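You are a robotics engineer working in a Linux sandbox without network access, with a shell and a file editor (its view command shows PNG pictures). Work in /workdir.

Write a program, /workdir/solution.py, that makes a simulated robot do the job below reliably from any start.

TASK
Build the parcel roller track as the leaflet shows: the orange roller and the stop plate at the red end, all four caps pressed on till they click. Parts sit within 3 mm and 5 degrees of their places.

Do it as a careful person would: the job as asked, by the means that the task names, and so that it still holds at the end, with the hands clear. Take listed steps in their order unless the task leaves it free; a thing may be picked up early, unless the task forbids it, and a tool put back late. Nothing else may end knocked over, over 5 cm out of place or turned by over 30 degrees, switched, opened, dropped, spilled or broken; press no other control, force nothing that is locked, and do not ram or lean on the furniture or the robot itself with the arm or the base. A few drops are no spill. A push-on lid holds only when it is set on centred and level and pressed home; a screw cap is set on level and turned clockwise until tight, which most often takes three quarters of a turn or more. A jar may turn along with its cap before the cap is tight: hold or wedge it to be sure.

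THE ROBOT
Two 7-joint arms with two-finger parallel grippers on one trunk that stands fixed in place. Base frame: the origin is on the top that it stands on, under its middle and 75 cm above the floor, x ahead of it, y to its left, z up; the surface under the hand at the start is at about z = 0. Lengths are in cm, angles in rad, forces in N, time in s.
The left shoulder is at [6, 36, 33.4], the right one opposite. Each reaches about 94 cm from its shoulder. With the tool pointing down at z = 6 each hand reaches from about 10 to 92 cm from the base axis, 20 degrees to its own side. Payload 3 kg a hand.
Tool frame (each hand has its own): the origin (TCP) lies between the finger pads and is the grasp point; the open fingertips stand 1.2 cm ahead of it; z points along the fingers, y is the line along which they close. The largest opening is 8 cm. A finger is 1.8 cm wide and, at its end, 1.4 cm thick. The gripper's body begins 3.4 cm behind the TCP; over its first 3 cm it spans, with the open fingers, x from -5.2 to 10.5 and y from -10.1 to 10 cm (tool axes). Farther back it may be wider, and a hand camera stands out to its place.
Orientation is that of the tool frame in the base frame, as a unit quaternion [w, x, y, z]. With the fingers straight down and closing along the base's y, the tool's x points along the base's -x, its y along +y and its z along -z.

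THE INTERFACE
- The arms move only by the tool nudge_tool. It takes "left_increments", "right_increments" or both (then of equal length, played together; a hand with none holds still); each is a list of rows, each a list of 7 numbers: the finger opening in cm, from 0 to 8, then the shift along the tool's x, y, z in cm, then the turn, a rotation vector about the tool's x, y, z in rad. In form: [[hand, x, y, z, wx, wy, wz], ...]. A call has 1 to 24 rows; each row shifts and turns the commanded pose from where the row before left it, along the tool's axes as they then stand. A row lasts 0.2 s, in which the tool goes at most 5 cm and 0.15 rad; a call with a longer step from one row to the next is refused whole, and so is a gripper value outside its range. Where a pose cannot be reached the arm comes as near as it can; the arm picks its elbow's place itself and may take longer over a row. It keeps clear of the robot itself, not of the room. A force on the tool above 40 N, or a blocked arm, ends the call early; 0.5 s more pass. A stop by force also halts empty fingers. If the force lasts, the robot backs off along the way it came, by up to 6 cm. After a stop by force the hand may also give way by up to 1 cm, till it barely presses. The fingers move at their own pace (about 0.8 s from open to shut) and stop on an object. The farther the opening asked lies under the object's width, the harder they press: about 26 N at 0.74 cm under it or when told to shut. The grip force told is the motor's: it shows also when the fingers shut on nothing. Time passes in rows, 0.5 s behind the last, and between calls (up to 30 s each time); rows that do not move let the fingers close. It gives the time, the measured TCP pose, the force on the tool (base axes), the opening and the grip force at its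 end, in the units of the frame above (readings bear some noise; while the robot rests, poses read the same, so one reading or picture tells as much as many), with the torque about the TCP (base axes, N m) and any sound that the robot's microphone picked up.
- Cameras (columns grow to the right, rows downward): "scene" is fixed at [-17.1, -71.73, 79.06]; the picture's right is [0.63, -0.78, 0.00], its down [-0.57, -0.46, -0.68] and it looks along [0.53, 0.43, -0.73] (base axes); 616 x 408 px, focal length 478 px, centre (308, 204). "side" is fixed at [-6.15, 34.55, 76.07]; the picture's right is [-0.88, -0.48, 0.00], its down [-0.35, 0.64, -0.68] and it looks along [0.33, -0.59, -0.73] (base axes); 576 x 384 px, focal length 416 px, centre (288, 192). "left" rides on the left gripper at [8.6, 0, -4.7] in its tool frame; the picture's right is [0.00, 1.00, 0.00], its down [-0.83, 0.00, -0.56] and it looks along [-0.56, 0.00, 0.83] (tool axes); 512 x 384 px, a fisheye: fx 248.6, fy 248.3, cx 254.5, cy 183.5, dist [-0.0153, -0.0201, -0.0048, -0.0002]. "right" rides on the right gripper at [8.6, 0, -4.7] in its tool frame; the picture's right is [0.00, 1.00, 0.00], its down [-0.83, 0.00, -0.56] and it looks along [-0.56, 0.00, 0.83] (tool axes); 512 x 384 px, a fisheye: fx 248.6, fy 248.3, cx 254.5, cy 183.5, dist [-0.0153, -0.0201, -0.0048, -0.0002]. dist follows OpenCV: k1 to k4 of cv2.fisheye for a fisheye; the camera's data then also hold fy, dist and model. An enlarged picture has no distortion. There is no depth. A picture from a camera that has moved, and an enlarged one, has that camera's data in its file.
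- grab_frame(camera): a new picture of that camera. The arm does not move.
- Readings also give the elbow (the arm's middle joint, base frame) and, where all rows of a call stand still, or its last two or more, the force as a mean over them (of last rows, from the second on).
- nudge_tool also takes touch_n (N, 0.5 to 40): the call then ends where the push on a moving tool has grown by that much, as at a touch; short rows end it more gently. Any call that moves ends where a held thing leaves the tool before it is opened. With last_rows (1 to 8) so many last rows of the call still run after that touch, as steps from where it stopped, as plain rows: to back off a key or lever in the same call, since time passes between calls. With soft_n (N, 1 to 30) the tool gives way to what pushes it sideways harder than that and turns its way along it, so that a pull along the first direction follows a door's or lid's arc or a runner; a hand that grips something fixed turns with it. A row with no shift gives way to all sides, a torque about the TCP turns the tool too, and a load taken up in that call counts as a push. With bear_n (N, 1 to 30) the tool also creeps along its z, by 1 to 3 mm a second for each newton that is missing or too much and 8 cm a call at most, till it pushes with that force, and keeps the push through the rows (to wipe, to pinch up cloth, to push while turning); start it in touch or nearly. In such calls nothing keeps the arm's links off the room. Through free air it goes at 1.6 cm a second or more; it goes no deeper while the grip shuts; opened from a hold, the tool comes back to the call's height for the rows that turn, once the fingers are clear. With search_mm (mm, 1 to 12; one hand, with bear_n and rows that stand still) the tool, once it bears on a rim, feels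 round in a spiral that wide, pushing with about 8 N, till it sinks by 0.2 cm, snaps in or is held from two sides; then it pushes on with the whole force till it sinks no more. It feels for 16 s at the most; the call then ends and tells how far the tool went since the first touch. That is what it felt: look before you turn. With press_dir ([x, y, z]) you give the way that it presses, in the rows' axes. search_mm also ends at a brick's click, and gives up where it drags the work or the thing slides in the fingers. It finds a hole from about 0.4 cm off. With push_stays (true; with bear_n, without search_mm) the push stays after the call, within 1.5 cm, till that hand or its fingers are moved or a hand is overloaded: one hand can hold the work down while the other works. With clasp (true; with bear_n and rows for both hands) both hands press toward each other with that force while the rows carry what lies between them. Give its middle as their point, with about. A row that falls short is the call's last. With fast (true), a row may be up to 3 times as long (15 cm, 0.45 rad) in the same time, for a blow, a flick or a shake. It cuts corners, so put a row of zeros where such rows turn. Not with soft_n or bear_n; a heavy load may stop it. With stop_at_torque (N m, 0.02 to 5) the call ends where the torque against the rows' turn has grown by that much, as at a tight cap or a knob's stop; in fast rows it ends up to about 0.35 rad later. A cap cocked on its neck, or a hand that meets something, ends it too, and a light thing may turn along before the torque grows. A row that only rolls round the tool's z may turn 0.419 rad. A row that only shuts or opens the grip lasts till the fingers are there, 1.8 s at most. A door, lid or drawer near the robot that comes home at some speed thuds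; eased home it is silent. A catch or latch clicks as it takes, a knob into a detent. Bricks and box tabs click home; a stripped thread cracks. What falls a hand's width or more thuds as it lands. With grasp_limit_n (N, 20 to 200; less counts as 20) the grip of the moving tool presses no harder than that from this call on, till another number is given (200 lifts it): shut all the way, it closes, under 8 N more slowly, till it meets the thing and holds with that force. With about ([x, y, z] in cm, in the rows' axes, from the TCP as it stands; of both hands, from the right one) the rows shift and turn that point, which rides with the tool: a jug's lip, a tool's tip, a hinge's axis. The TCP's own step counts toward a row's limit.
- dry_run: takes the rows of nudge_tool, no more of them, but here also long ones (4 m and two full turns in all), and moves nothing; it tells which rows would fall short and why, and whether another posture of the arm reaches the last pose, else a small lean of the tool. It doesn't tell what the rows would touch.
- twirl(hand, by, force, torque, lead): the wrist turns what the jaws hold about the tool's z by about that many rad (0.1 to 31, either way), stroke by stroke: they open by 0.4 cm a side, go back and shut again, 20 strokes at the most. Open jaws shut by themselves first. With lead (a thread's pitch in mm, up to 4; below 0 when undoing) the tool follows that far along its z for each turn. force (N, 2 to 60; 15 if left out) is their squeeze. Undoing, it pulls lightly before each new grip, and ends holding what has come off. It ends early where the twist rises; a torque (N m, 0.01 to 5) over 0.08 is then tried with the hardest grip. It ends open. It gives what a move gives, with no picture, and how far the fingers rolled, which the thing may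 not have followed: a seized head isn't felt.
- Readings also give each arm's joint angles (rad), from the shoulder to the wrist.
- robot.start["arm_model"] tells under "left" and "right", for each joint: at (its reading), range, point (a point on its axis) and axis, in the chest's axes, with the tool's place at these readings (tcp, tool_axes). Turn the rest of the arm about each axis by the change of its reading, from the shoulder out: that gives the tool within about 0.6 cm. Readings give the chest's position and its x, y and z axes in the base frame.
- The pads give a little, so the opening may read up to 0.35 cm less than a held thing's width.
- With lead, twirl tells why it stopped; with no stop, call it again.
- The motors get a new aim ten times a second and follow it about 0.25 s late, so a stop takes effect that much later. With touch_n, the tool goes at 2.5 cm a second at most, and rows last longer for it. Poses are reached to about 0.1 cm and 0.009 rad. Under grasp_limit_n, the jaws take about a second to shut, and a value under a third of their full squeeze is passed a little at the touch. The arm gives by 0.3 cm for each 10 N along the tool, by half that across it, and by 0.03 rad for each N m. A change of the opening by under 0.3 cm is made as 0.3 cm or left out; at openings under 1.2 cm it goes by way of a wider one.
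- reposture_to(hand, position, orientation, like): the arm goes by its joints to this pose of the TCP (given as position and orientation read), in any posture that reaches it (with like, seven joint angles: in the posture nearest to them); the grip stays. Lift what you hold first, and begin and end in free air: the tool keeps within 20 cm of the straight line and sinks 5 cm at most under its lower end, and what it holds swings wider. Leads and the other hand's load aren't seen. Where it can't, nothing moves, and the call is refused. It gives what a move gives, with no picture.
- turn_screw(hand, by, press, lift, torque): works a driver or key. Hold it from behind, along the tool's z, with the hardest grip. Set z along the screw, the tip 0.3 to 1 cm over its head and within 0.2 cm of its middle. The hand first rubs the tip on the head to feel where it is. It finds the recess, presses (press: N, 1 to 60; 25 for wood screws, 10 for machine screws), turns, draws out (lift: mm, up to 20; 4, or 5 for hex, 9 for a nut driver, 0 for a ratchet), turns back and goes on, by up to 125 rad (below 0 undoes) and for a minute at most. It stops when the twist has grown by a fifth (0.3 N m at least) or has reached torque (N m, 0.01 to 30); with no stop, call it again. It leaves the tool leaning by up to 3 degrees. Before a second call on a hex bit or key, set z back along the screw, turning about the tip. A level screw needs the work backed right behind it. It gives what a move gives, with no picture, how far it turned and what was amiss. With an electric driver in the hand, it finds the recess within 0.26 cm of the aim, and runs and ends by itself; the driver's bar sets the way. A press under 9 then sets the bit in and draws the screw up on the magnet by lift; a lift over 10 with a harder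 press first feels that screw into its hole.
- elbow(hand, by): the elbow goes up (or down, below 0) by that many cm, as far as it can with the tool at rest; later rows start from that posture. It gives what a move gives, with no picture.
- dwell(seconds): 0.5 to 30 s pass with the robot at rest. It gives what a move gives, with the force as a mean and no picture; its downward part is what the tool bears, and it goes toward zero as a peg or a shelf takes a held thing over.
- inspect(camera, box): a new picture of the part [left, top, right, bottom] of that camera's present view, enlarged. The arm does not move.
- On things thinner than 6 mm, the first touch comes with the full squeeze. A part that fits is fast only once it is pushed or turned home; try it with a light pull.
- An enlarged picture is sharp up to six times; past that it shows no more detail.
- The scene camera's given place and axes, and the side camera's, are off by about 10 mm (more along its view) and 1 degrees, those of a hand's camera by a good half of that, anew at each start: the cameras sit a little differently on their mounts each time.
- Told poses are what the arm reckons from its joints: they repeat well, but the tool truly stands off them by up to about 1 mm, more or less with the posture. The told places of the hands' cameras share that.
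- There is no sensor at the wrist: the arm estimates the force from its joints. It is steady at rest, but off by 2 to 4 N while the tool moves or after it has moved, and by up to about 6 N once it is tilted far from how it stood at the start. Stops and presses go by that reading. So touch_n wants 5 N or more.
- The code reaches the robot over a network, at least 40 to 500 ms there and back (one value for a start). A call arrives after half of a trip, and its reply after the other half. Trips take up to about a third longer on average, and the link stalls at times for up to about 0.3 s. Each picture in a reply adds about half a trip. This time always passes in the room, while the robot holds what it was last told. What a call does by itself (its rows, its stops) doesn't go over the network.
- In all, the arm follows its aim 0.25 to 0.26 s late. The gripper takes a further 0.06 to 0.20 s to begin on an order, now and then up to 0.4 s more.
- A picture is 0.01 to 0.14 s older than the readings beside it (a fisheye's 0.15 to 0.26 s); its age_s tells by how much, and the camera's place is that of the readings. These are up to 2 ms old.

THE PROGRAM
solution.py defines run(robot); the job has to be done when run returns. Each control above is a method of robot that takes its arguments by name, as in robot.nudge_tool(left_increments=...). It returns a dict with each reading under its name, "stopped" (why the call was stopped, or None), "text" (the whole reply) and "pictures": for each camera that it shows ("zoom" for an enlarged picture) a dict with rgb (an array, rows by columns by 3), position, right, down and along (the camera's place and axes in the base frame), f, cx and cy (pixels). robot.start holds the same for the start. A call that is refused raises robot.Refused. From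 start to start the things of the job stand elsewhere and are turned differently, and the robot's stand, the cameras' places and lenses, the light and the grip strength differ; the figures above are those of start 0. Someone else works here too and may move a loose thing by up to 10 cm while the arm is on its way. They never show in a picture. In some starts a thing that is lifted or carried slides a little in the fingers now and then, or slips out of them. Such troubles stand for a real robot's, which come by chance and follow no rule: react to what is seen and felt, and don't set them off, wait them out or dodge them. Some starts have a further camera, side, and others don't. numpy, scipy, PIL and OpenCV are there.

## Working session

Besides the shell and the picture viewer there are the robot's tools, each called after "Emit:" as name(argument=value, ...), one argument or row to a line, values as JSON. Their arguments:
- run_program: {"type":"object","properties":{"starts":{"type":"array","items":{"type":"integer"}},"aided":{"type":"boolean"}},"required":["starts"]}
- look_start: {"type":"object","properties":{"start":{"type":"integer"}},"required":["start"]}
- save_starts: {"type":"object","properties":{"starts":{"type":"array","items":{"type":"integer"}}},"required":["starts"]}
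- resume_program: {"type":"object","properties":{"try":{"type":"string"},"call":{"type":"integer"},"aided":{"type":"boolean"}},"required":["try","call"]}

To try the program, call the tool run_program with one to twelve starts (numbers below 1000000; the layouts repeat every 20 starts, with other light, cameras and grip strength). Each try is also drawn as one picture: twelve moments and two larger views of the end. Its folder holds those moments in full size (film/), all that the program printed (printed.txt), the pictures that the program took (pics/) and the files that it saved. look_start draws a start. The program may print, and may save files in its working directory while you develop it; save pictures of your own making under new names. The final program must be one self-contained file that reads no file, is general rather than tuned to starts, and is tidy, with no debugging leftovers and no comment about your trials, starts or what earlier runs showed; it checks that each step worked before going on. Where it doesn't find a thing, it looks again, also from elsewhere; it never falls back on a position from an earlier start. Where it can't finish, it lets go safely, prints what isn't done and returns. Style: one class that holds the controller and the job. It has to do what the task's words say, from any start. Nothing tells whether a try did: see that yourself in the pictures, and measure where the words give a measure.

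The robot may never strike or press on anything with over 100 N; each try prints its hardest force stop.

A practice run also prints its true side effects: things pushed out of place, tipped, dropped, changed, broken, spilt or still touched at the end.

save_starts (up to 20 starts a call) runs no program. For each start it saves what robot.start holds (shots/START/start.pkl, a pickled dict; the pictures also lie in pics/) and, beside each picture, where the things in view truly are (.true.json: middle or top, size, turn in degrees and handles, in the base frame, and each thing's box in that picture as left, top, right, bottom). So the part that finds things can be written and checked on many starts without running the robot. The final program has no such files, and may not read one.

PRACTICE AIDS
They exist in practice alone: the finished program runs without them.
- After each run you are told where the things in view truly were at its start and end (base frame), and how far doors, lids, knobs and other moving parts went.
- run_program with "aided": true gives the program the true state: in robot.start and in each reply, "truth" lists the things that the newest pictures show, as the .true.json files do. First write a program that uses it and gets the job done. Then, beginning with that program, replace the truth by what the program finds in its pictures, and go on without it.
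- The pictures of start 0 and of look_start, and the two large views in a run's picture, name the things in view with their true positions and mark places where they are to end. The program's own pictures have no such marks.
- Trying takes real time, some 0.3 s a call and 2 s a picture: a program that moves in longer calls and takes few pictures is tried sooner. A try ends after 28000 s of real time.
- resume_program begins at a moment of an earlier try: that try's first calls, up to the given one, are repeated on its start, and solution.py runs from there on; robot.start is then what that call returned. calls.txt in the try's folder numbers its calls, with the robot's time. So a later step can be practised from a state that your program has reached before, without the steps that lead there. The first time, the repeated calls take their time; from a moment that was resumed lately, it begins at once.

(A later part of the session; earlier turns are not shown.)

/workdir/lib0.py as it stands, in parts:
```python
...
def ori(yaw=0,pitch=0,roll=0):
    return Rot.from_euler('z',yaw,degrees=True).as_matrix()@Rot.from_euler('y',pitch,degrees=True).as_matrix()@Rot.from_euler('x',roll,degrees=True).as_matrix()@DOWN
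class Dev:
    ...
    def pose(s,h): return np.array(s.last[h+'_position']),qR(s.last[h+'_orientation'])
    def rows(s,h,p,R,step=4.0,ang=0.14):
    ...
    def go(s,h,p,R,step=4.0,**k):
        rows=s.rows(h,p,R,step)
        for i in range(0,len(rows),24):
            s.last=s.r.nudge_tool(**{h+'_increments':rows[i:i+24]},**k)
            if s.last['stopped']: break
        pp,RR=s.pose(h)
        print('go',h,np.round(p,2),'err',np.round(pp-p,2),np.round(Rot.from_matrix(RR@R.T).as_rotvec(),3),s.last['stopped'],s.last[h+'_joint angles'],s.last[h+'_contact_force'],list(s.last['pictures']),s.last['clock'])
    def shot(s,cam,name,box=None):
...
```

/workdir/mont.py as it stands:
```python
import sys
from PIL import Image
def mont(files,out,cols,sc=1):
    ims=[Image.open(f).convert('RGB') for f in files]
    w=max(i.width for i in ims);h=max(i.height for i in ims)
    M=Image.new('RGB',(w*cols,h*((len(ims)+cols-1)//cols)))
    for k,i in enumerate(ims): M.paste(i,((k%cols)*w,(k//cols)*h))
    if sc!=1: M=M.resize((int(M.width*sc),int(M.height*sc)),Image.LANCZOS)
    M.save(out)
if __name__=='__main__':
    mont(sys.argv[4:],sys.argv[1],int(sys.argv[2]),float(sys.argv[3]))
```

View /workdir/v/a.png

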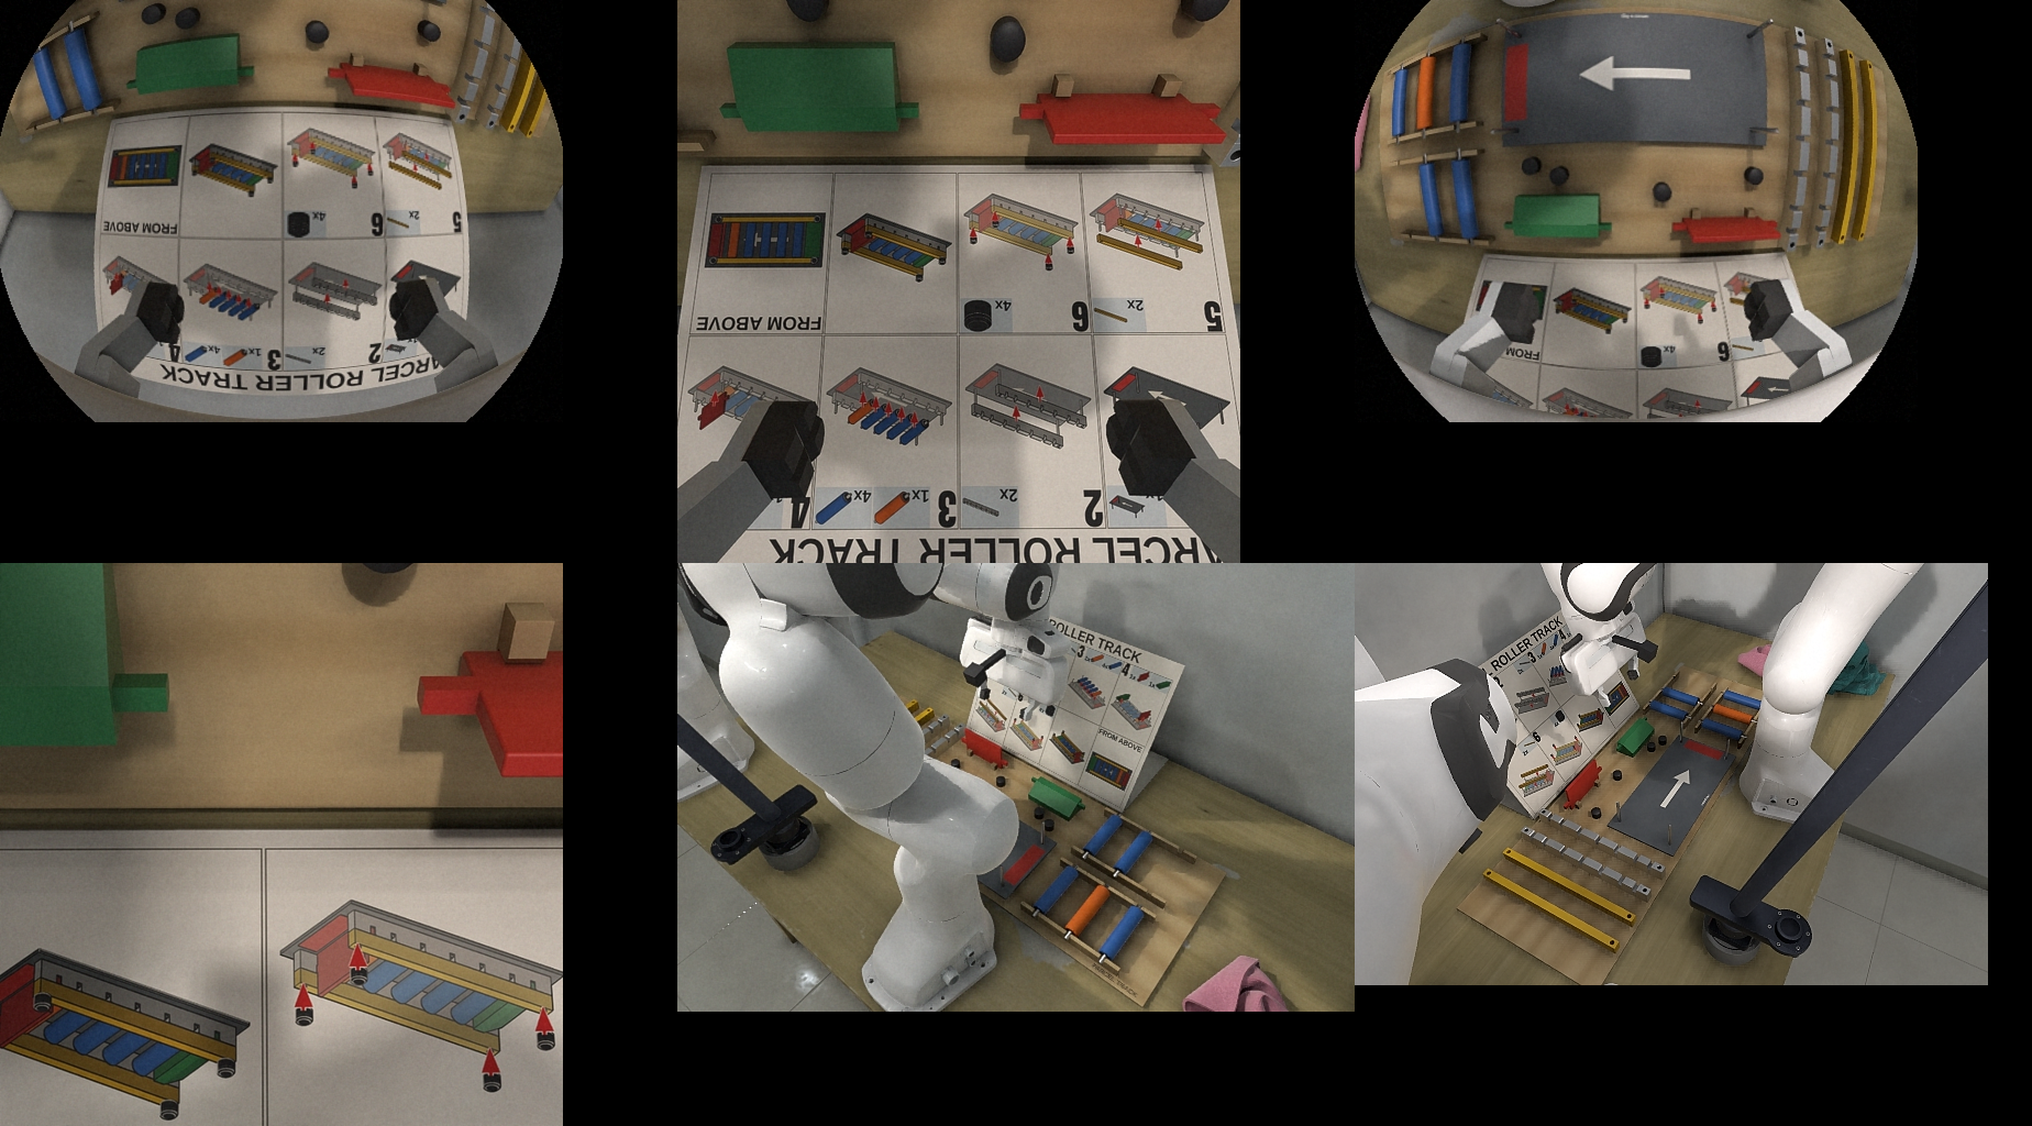

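View /workdir/runs/003_start0/film.png

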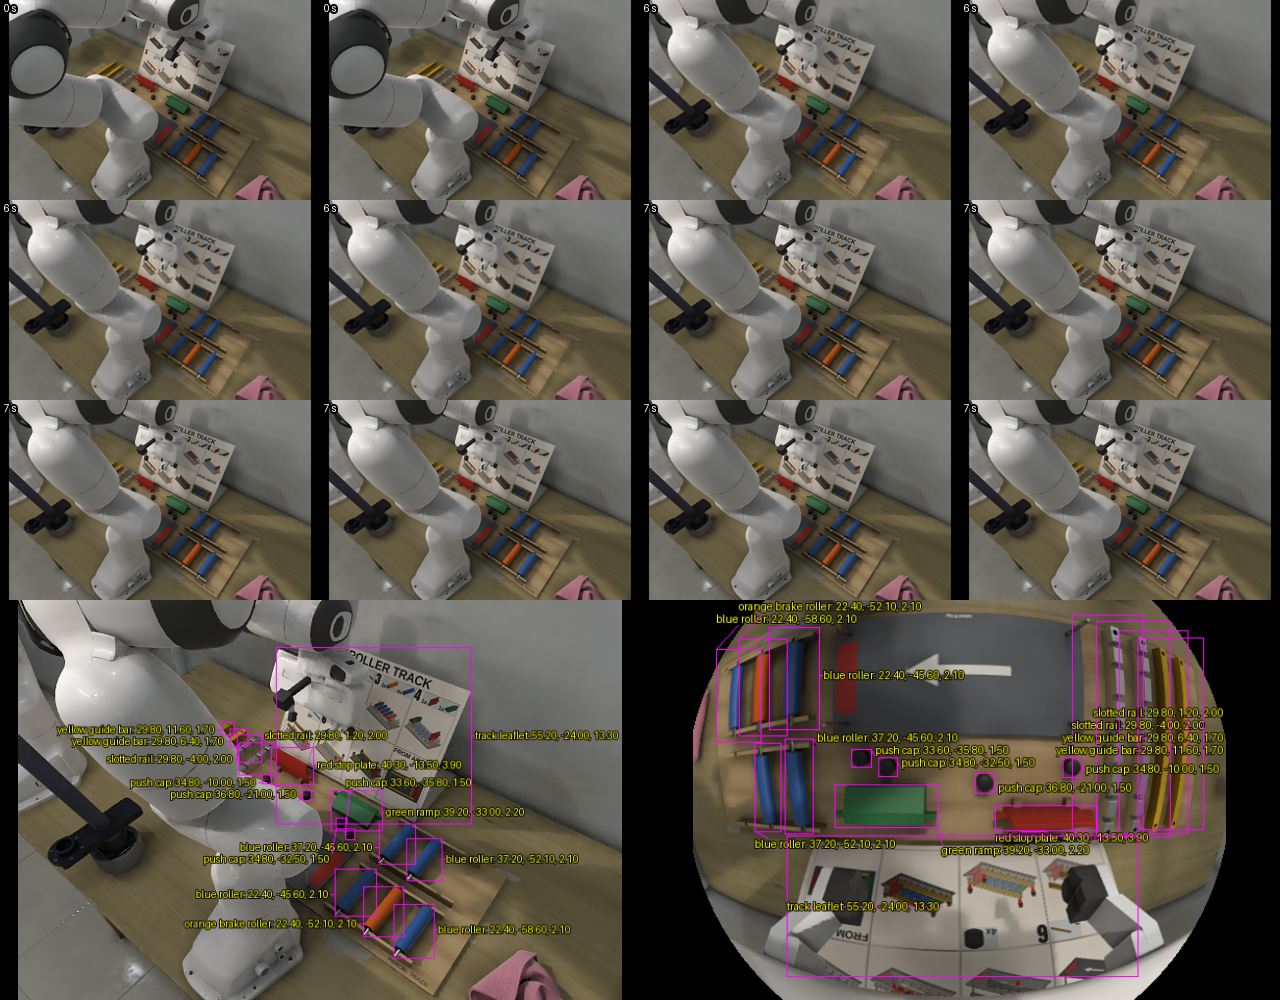

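```bash
cd /workdir && cat >> lib0.py <<'EOF'
def fish(pic,P):
    P=np.atleast_2d(P)-pic['position']
    x,y,z=P@pic['right'],P@pic['down'],P@pic['along']
    if pic.get('model')!='fisheye':
        return np.c_[pic['cx']+pic['f']*x/z,pic['cy']+pic.get('fy',pic['f'])*y/z]
    r=np.hypot(x,y)+1e-9; th=np.arctan2(r,z); k=pic['dist']
    td=th*(1+k[0]*th**2+k[1]*th**4+k[2]*th**6+k[3]*th**8)
    return np.c_[pic['cx']+pic['f']*td*x/r,pic['cy']+pic['fy']*td*y/r]
def zoom(d,cam,pic,P,half,name):
    u,v=fish(pic,P)[0]
    box=[int(max(0,u-half)),int(max(0,v-half)),int(min(pic['rgb'].shape[1],u+half)),int(min(pic['rgb'].shape[0],v+half))]
    try: return d.shot(cam,name,box)
    except d.r.Refused as e: print('refused',name,box,e)
EOF
cat lib0.py > solution.py; cat >> solution.py <<'EOF'
def run(robot):
    d=Dev(robot)
    d.go('left',[35,20,30],ori(0))
    d.go('right',[42,-24,27],ori(0,-30))
    pic=d.shot('right','leaf')['pictures']['right']
    for i,y in enumerate([-9,-19,-29,-39]):
        for j,(x,z) in enumerate([(57,17),(49,6)]):
            zoom(d,'right',pic,[x,y,z],55,'panel%d'%(i+4*j))
    d.go('right',[38,-24,18],ori(0,20))
    pic=d.shot('right','base')['pictures']['right']
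    for n,P,h in [('pin0',[29,-10.5,3],40),('pin1',[29,-37.5,3],40),('ramp',[39.2,-33,2],70),('stop',[40.3,-13.5,4],70),('cap',[36.8,-21,1.5],30),('text',[17,-24,1],40)]:
        zoom(d,'right',pic,P,h,n)
    d.go('right',[38,-24,25],ori(0,20))
    d.go('right',[38,-52,25],ori(0,20))
    d.go('right',[38,-52,16],ori(0,20))
    pic=d.shot('right','rollers')['pictures']['right']
    zoom(d,'right',pic,[30,-52,2],50,'rollz')
    d.go('right',[38,-52,28],ori(0,0))
    d.go('left',[38,4,18],ori(0,20))
    pic=d.shot('left','rails')['pictures']['left']
    zoom(d,'left',pic,[40,-1.5,2],50,'railz0')
    zoom(d,'left',pic,[30,-1.5,2],60,'railz1')
    zoom(d,'left',pic,[40,9,2],50,'barz')
    d.go('left',[30,4,18],ori(-90,0))
    pic=d.shot('left','rails2')['pictures']['left']
    zoom(d,'left',pic,[40,-1.5,2],50,'railz2')
    zoom(d,'left',pic,[30,-1.5,2],60,'railz3')
    zoom(d,'left',pic,[40.3,-13.5,4],50,'stop2')
    zoom(d,'left',pic,[39.2,-33,2],30,'ramp2')
    zoom(d,'left',pic,[17,-10,3],40,'pin2')
    zoom(d,'left',pic,[29,-10,3],40,'pin3')
EOF
```

```text
(no output)
```

Emit:
run_program(
  starts=[0],
)

```text
start 0: the program ran to its end; ended at 23 s after 38 calls; force stops 0; side effects: none; picture: runs/004_start0/film.png
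truly, at the start (base frame, cm): slotted rail middle [29.8, -4.0, 2.0], turned 0.0 degrees; yellow guide bar middle [29.8, 6.4, 1.7], turned 0.0 degrees; slotted rail middle [29.8, 1.2, 2.0], turned 0.0 degrees; yellow guide bar middle [29.8, 11.6, 1.7], turned 0.0 degrees; blue roller middle [22.4, -45.6, 2.1], turned -90.0 degrees; blue roller middle [22.4, -58.6, 2.1], turned -90.0 degrees; blue roller middle [37.2, -45.6, 2.1], turned -90.0 degrees; blue roller middle [37.2, -52.1, 2.1], turned -90.0 degrees; orange brake roller middle [22.4, -52.1, 2.1], turned -90.0 degrees; red stop plate middle [40.3, -13.5, 3.9], turned 0.0 degrees; green ramp middle [39.2, -33.0, 2.2], turned 0.0 degrees; push cap middle [34.8, -10.0, 1.5], turned -90.0 degrees; push cap middle [36.8, -21.0, 1.5], turned 55.0 degrees; push cap middle [34.8, -32.5, 1.5], turned -90.0 degrees; push cap middle [33.6, -35.8, 1.5], turned 94.0 degrees; track leaflet middle [55.2, -24.0, 13.3], turned -90.0 degrees
truly, at the end (base frame, cm): slotted rail middle [29.8, -4.0, 2.0], turned 0.0 degrees; yellow guide bar middle [29.8, 6.4, 1.7], turned 0.0 degrees; slotted rail middle [29.8, 1.2, 2.0], turned 0.0 degrees; yellow guide bar middle [29.8, 11.6, 1.7], turned 0.0 degrees; blue roller middle [22.4, -45.6, 2.1], turned -90.0 degrees; blue roller middle [22.4, -58.6, 2.1], turned -90.0 degrees; blue roller middle [37.2, -45.6, 2.1], turned -90.0 degrees; blue roller middle [37.2, -52.1, 2.1], turned -90.0 degrees; orange brake roller middle [22.4, -52.1, 2.1], turned -90.0 degrees; red stop plate middle [40.3, -13.5, 3.9], turned 0.0 degrees; green ramp middle [39.2, -33.0, 2.2], turned 0.0 degrees; push cap middle [34.8, -10.0, 1.5], turned -90.0 degrees; push cap middle [36.8, -21.0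, 1.5], turned 55.0 degrees; push cap middle [34.8, -32.5, 1.5], turned -90.0 degrees; push cap middle [33.6, -35.8, 1.5], turned 94.0 degrees; track bed middle [23.6, -24.0, 4.1], turned -90.0 degrees
go left [35 20 30] err [-0.04 -0.02 -0.04] [-0.004 -0.002  0.   ] None [0.515, -0.661, -0.01, 2.775, -0.005, 1.025, 0.51] [-1.5, 0.8, 0.3] [] 1.8
go right [ 42 -24  27] err [-0.02 -0.06  0.05] [-0.005 -0.002 -0.003] None [0.052, -0.649, 0.386, 3.019, 0.072, 0.25, 0.36] [-1.0, -1.8, -0.3] [] 3.2
shot leaf (384, 512, 3) 248.6 None
shot panel0 (512, 512, 3) 770.7 None
shot panel4 (512, 512, 3) 557.7 None
shot panel1 (512, 512, 3) 1056.3 None
shot panel5 (512, 512, 3) 798.5 None
shot panel2 (512, 512, 3) 1061.1 None
shot panel6 (512, 512, 3) 800.7 None
shot panel3 (512, 512, 3) 780.4 None
shot panel7 (512, 512, 3) 568.7 None
go right [ 38 -24  18] err [ 0.03  0.05 -0.04] [0.007 0.005 0.003] None [0.115, -0.168, 0.199, 2.656, 0.171, 0.997, 0.185] [-0.9, -1.6, 0.4] [] 6.9
shot base (384, 512, 3) 248.6 None
shot pin0 (512, 512, 3) 883.1 None
shot pin1 (512, 512, 3) 866.6 None
shot ramp (512, 512, 3) 711.5 None
shot stop (512, 512, 3) 629.8 None
shot cap (512, 512, 3) 1910.0 None
shot text (512, 512, 3) 1241.7 None
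go right [ 38 -24  25] err [-0.11  0.02  0.  ] [-0.002 -0.003  0.002] None [0.119, -0.326, 0.188, 2.595, 0.164, 1.206, 0.199] [0.1, -0.2, -0.9] [] 9.2
go right [ 38 -52  25] err [-0.03 -0.04 -0.08] [0.    0.001 0.002] None [-0.213, -0.278, -0.185, 2.553, -0.192, 1.194, -0.283] [-0.6, 0.1, 0.0] [] 11.6
go right [ 38 -52  16] err [0.05 0.08 0.07] [-0.002  0.003  0.002] None [-0.211, -0.084, -0.197, 2.627, -0.192, 0.929, -0.267] [-1.2, 0.0, 0.3] [] 12.8
shot rollers (384, 512, 3) 248.6 None
shot rollz (512, 512, 3) 1086.0 None
go right [ 38 -52  28] err [-0.01 -0.07  0.  ] [ 0.006 -0.002 -0.004] None [-0.236, -0.541, -0.236, 2.731, -0.141, 0.944, -0.349] [-0.3, -0.3, -1.2] [] 14.6
go left [38  4 18] err [0.03 0.09 0.08] [-0.002  0.001  0.   ] None [0.639, 0.089, 0.07, 2.351, 0.264, 0.986, 0.532] [-0.5, 1.9, 0.2] [] 17.2
shot rails (384, 512, 3) 248.6 None
shot railz0 (512, 512, 3) 1143.6 None
shot railz1 (512, 512, 3) 822.0 None
shot barz (512, 512, 3) 1163.7 None
go left [30  4 18] err [-0.04  0.04 -0.1 ] [ 0.004 -0.001 -0.003] None [0.761, -0.168, 0.175, 2.716, 0.047, 0.593, -0.677] [0.9, 2.0, -0.1] [] 21.7
shot rails2 (384, 512, 3) 248.6 None
shot railz2 (512, 512, 3) 1033.9 None
shot railz3 (512, 512, 3) 1015.8 None
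shot stop2 (512, 512, 3) 932.9 None
shot ramp2 (512, 512, 3) 1350.3 None
shot pin2 (512, 512, 3) 1146.5 None
shot pin3 (512, 512, 3) 1438.4 None
```

```bash
cd /workdir/runs/004_start0 && python3 -c "
from PIL import Image
for i in range(8): Image.open('panel%d.png'%i).rotate(180).save('/workdir/v/p%d.png'%i)
" && python3 ../../mont.py ../../v/a.png 4 1 ../../v/p[0-7].png;  python3 ../../mont.py ../../v/b.png 4 1 base.png pin0.png pin1.png ramp.png stop.png cap.png text.png rollers.png rollz.png stop2.png ramp2.png pin2.png; python3 ../../mont.py ../../v/c.png 4 1 rails.png railz0.png railz1.png barz.png rails2.png railz2.png railz3.png pin3.png
```

```text
(no output)
```

View /workdir/v/a.png

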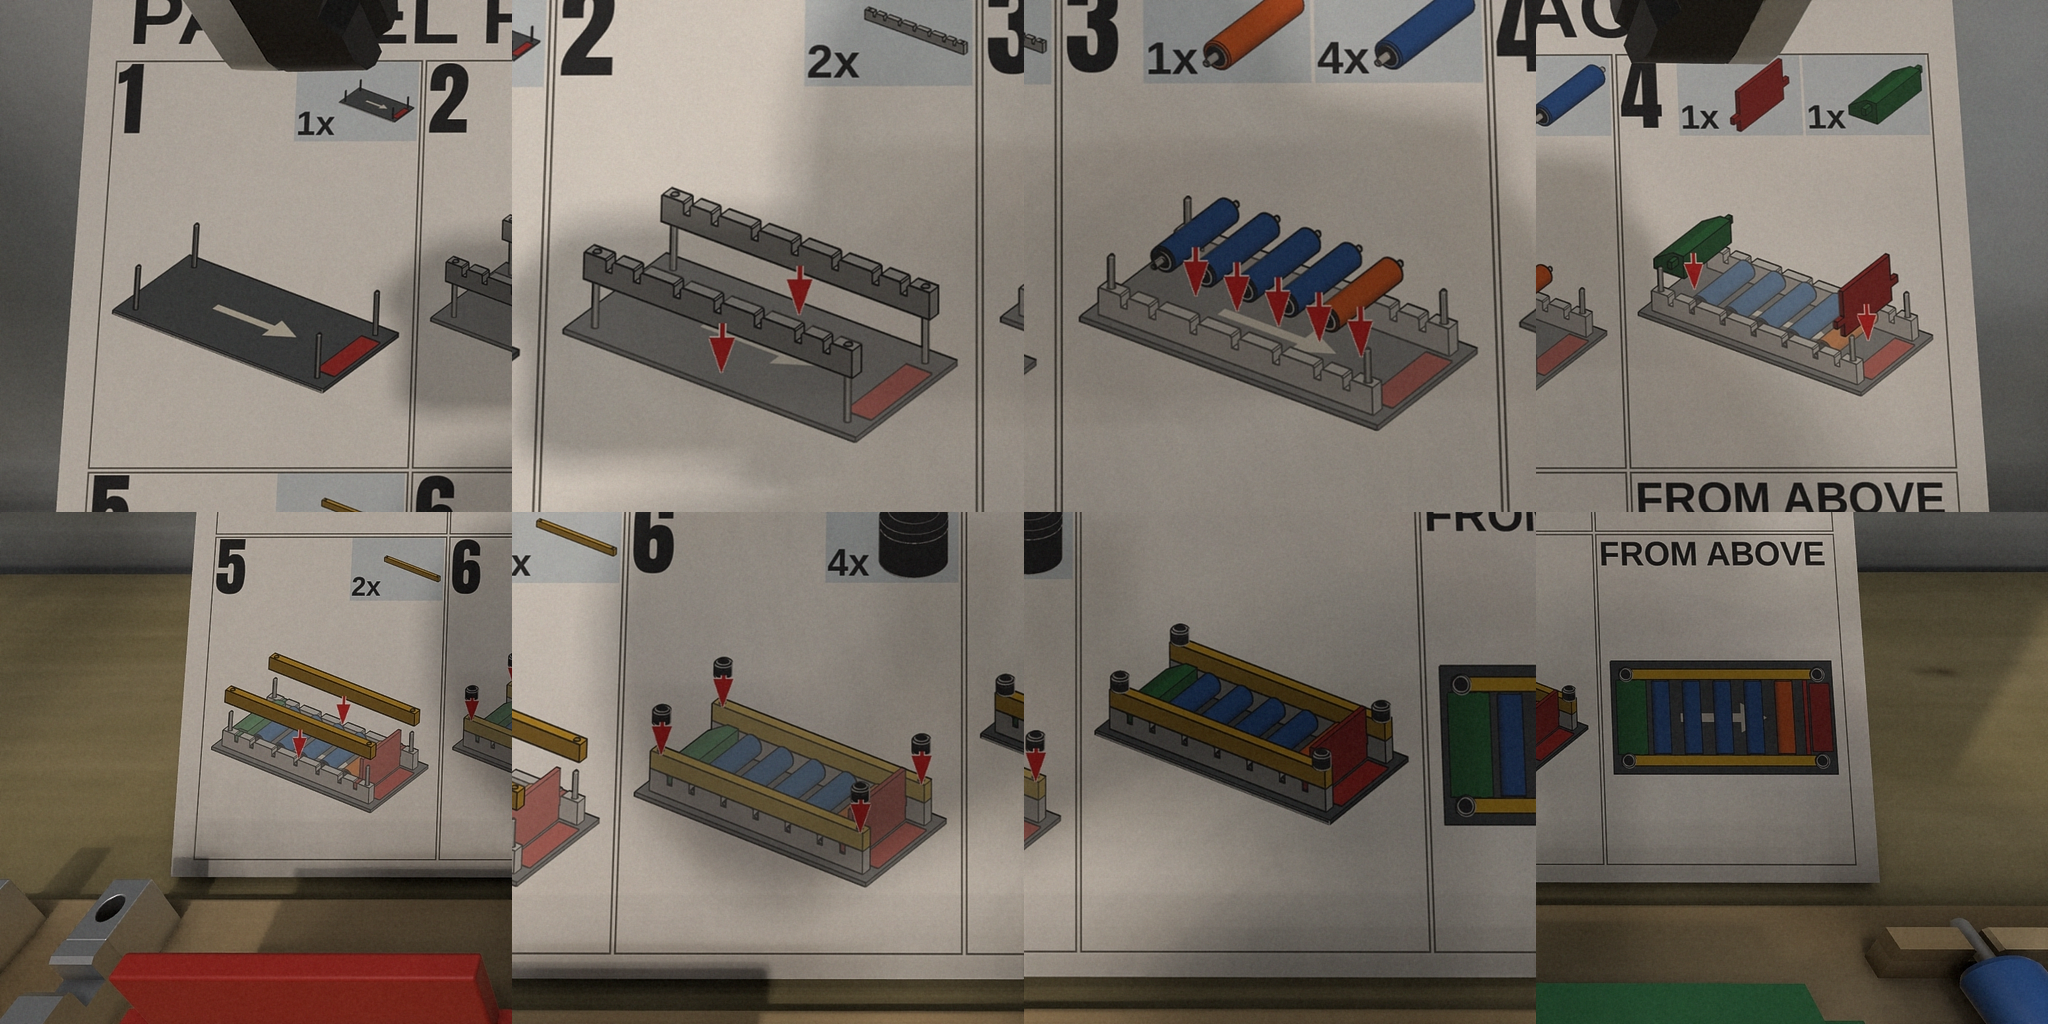

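View /workdir/v/b.png

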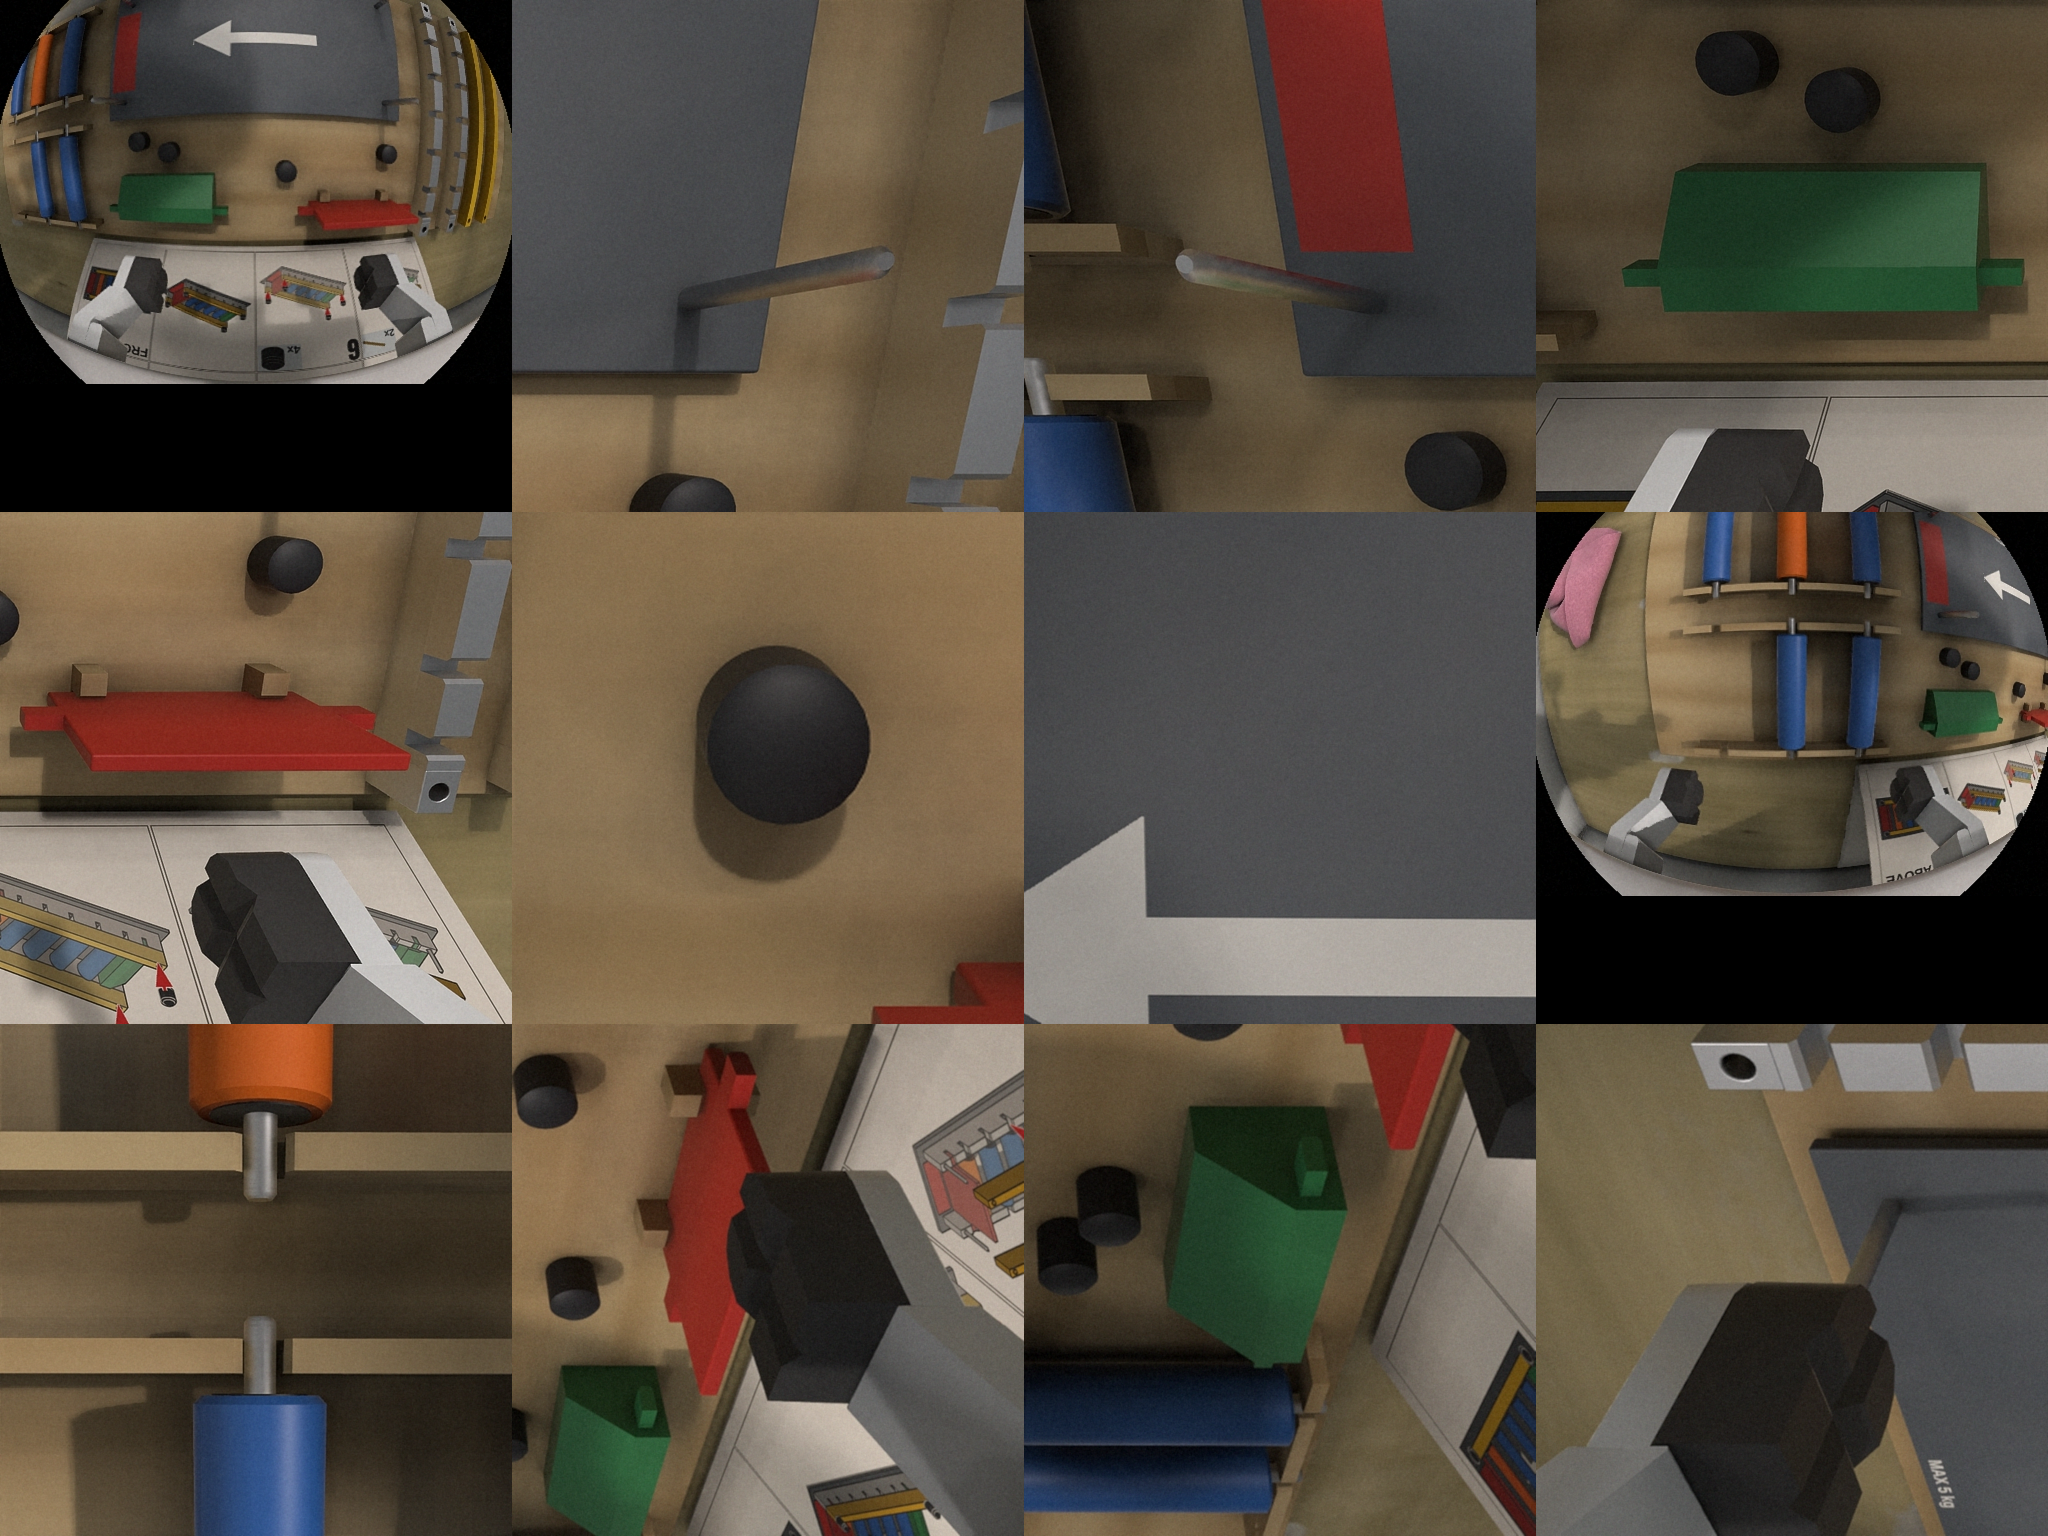

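View /workdir/v/c.png

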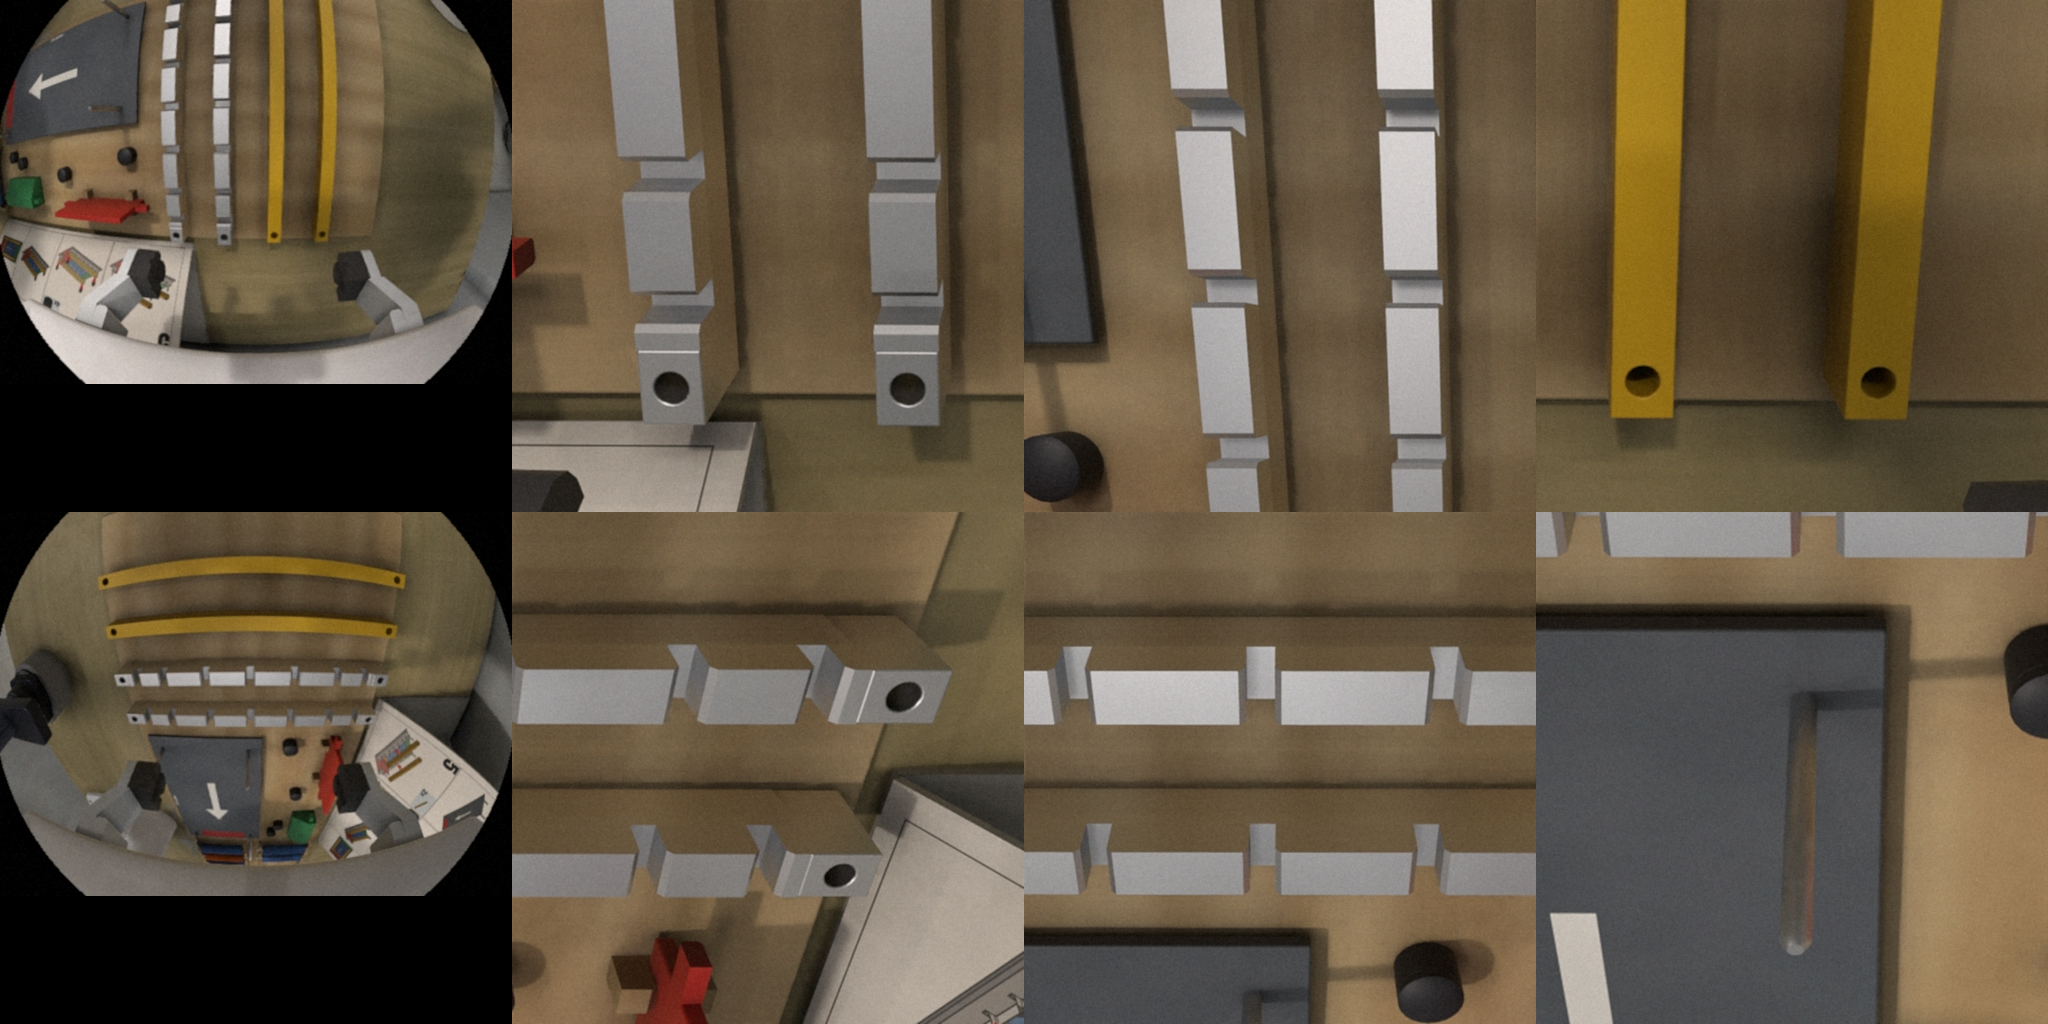

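```bash
cd /workdir && cat lib0.py > solution.py; cat >> solution.py <<'EOF'
def dry(d,h,wps):
    p0,R0=d.pose(h); rows=[]
    for p,R in wps:
        p=np.array(p,float)
        rows.append([d.op[h]]+list(map(float,R0.T@(p-p0)))+list(map(float,Rot.from_matrix(R0.T@R).as_rotvec())))
        p0,R0=p,R
    try:
        r=d.r.dry_run(**{h+'_increments':rows}); return r
    except d.r.Refused as e: return {'text':'refused '+str(e)}
def run(robot):
    d=Dev(robot)
    d.go('left',[35,20,30],ori(0))
    d.go('right',[38,-36,22],ori(0,20))
    r=dry(d,'right',[([23.6,-32,3],ori(0,0))]); print(r)
    for P in [(23.6,-32,3.5),(23.6,-24,3.5),(23.6,-16,3.5),(22.4,-45.6,2.5),(22.4,-58.6,2.5),(17.9,-37.5,7.5),(29.3,-37.5,7.5),(23.6,-35,6.5),(34.8,-38,2)]:
        for pit in (0,10,20,30,40):
            r=dry(d,'right',[((P[0]+4,P[1],14),ori(0,pit)),(P,ori(0,pit))]); print('R',P,pit,r['text'][:230])
    d.go('right',[38,-36,30],ori(0,0))
    d.go('right',[30,-70,30],ori(-50,0))
    d.go('left',[30,-10,18],ori(-90,0))
    for P in [(17.9,-24,3),(29.3,-24,3),(17.9,-37.5,7.5),(29.3,-37.5,7.5),(23.6,-35,6.5),(23.6,-32,3.5),(39.2,-33,2),(34.8,-41,2),(22.4,-45.6,2.5),(37.2,-45.6,2.5)]:
        for yaw in (-90,-135,-180,0):
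            r=dry(d,'left',[((30,-10,18),ori(-90+(yaw+90)/2)),((P[0],P[1],14),ori(yaw)),(P,ori(yaw))]); print('L',P,yaw,r['text'][:230])
    d.shot('scene','scene');d.shot('side','side')
EOF
```

```text
(no output)
```

Emit:
run_program(
  starts=[0],
)

```text
start 0: the program ran to its end; ended at 20 s after 93 calls; force stops 0; side effects: none; picture: runs/005_start0/film.png
truly, at the start (base frame, cm): slotted rail middle [29.8, -4.0, 2.0], turned 0.0 degrees; yellow guide bar middle [29.8, 6.4, 1.7], turned 0.0 degrees; slotted rail middle [29.8, 1.2, 2.0], turned 0.0 degrees; yellow guide bar middle [29.8, 11.6, 1.7], turned 0.0 degrees; blue roller middle [22.4, -45.6, 2.1], turned -90.0 degrees; blue roller middle [22.4, -58.6, 2.1], turned -90.0 degrees; blue roller middle [37.2, -45.6, 2.1], turned -90.0 degrees; blue roller middle [37.2, -52.1, 2.1], turned -90.0 degrees; orange brake roller middle [22.4, -52.1, 2.1], turned -90.0 degrees; red stop plate middle [40.3, -13.5, 3.9], turned 0.0 degrees; green ramp middle [39.2, -33.0, 2.2], turned 0.0 degrees; push cap middle [34.8, -10.0, 1.5], turned -90.0 degrees; push cap middle [36.8, -21.0, 1.5], turned 55.0 degrees; push cap middle [34.8, -32.5, 1.5], turned -90.0 degrees; push cap middle [33.6, -35.8, 1.5], turned 94.0 degrees; track leaflet middle [55.2, -24.0, 13.3], turned -90.0 degrees
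truly, at the end (base frame, cm): slotted rail middle [29.8, -4.0, 2.0], turned 0.0 degrees; yellow guide bar middle [29.8, 6.4, 1.7], turned 0.0 degrees; slotted rail middle [29.8, 1.2, 2.0], turned 0.0 degrees; yellow guide bar middle [29.8, 11.6, 1.7], turned 0.0 degrees; blue roller middle [22.4, -45.6, 2.1], turned -90.0 degrees; blue roller middle [22.4, -58.6, 2.1], turned -90.0 degrees; blue roller middle [37.2, -45.6, 2.1], turned -90.0 degrees; blue roller middle [37.2, -52.1, 2.1], turned -90.0 degrees; orange brake roller middle [22.4, -52.1, 2.1], turned -90.0 degrees; red stop plate middle [40.3, -13.5, 3.9], turned 0.0 degrees; green ramp middle [39.2, -33.0, 2.2], turned 0.0 degrees; push cap middle [34.8, -10.0, 1.5], turned -90.0 degrees; push cap middle [36.8, -21.0, 1.5], turned 55.0 degrees; push cap middle [34.8, -32.5, 1.5], turned -90.0 degrees; push cap middle [33.6, -35.8, 1.5], turned 94.0 degrees; track bed middle [23.6, -24.0, 4.1], turned -90.0 degrees
short by 1.9 cm and 0.07 rad; no clear posture reaches the last pose from here; it does with the tool turned by [-0.367, 0.367, 0.0] rad about the base
L (39.2, -33, 2) -90 every row is in reach
L (39.2, -33, 2) -135 every row is in reach
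L (39.2, -33, 2) -180 every row is in reach
L (39.2, -33, 2) 0 every row is in reach
L (34.8, -41, 2) -90 left hand would fall short: row 2, 3 (row 2: the arm is stretched; short by 1.6 cm and 0.0 rad; no clear posture reaches the last pose from here)
L (34.8, -41, 2) -135 left hand would fall short: row 2, 3 (row 2: the arm is stretched; short by 1.6 cm and 0.017 rad; no clear posture reaches the last pose from here)
L (34.8, -41, 2) -180 left hand would fall short: row 2, 3 (row 2: the arm is stretched; short by 1.5 cm and 0.035 rad; no clear posture reaches the last pose from here)
L (34.8, -41, 2) 0 left hand would fall short: row 2, 3 (row 2: the arm is stretched; short by 1.5 cm and 0.035 rad; no clear posture reaches the last pose from here)
L (22.4, -45.6, 2.5) -90 left hand would fall short: row 2, 3 (row 2: the arm would meet the other arm; short by 14.9 cm and 0.0 rad; no clear posture reaches the last pose from here)
L (22.4, -45.6, 2.5) -135 left hand would fall short: row 2, 3 (row 2: the arm would meet the other arm; short by 14.9 cm and 0.157 rad; no clear posture reaches the last pose from here)
L (22.4, -45.6, 2.5) -180 left hand would fall short: row 2, 3 (row 2: the arm would meet the other arm; short by 13.8 cm and 0.297 rad; no clear posture reaches the last pose from here)
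L (22.4, -45.6, 2.5) 0 left hand would fall short: row 2, 3 (row 2: the arm would meet the other arm; short by 14.9 cm and 0.314 rad; no clear posture reaches the last pose from here)
L (37.2, -45.6, 2.5) -90 left hand would fall short: row 2, 3 (row 2: the arm is stretched; short by 6.8 cm and 0.0 rad; no clear posture reaches the last pose from here)
L (37.2, -45.6, 2.5) -135 left hand would fall short: row 2, 3 (row 2: the arm is stretched; short by 6.8 cm and 0.07 rad; no clear posture reaches the last pose from here)
L (37.2, -45.6, 2.5) -180 left hand would fall short: row 2, 3 (row 2: the arm is stretched; short by 6.8 cm and 0.157 rad; no clear posture reaches the last pose from here)
L (37.2, -45.6, 2.5) 0 left hand would fall short: row 2, 3 (row 2: the arm is stretched; short by 6.8 cm and 0.157 rad; no clear posture reaches the last pose from here)
shot scene (408, 616, 3) 478.0 None
shot side (384, 576, 3) 416.4 None
```

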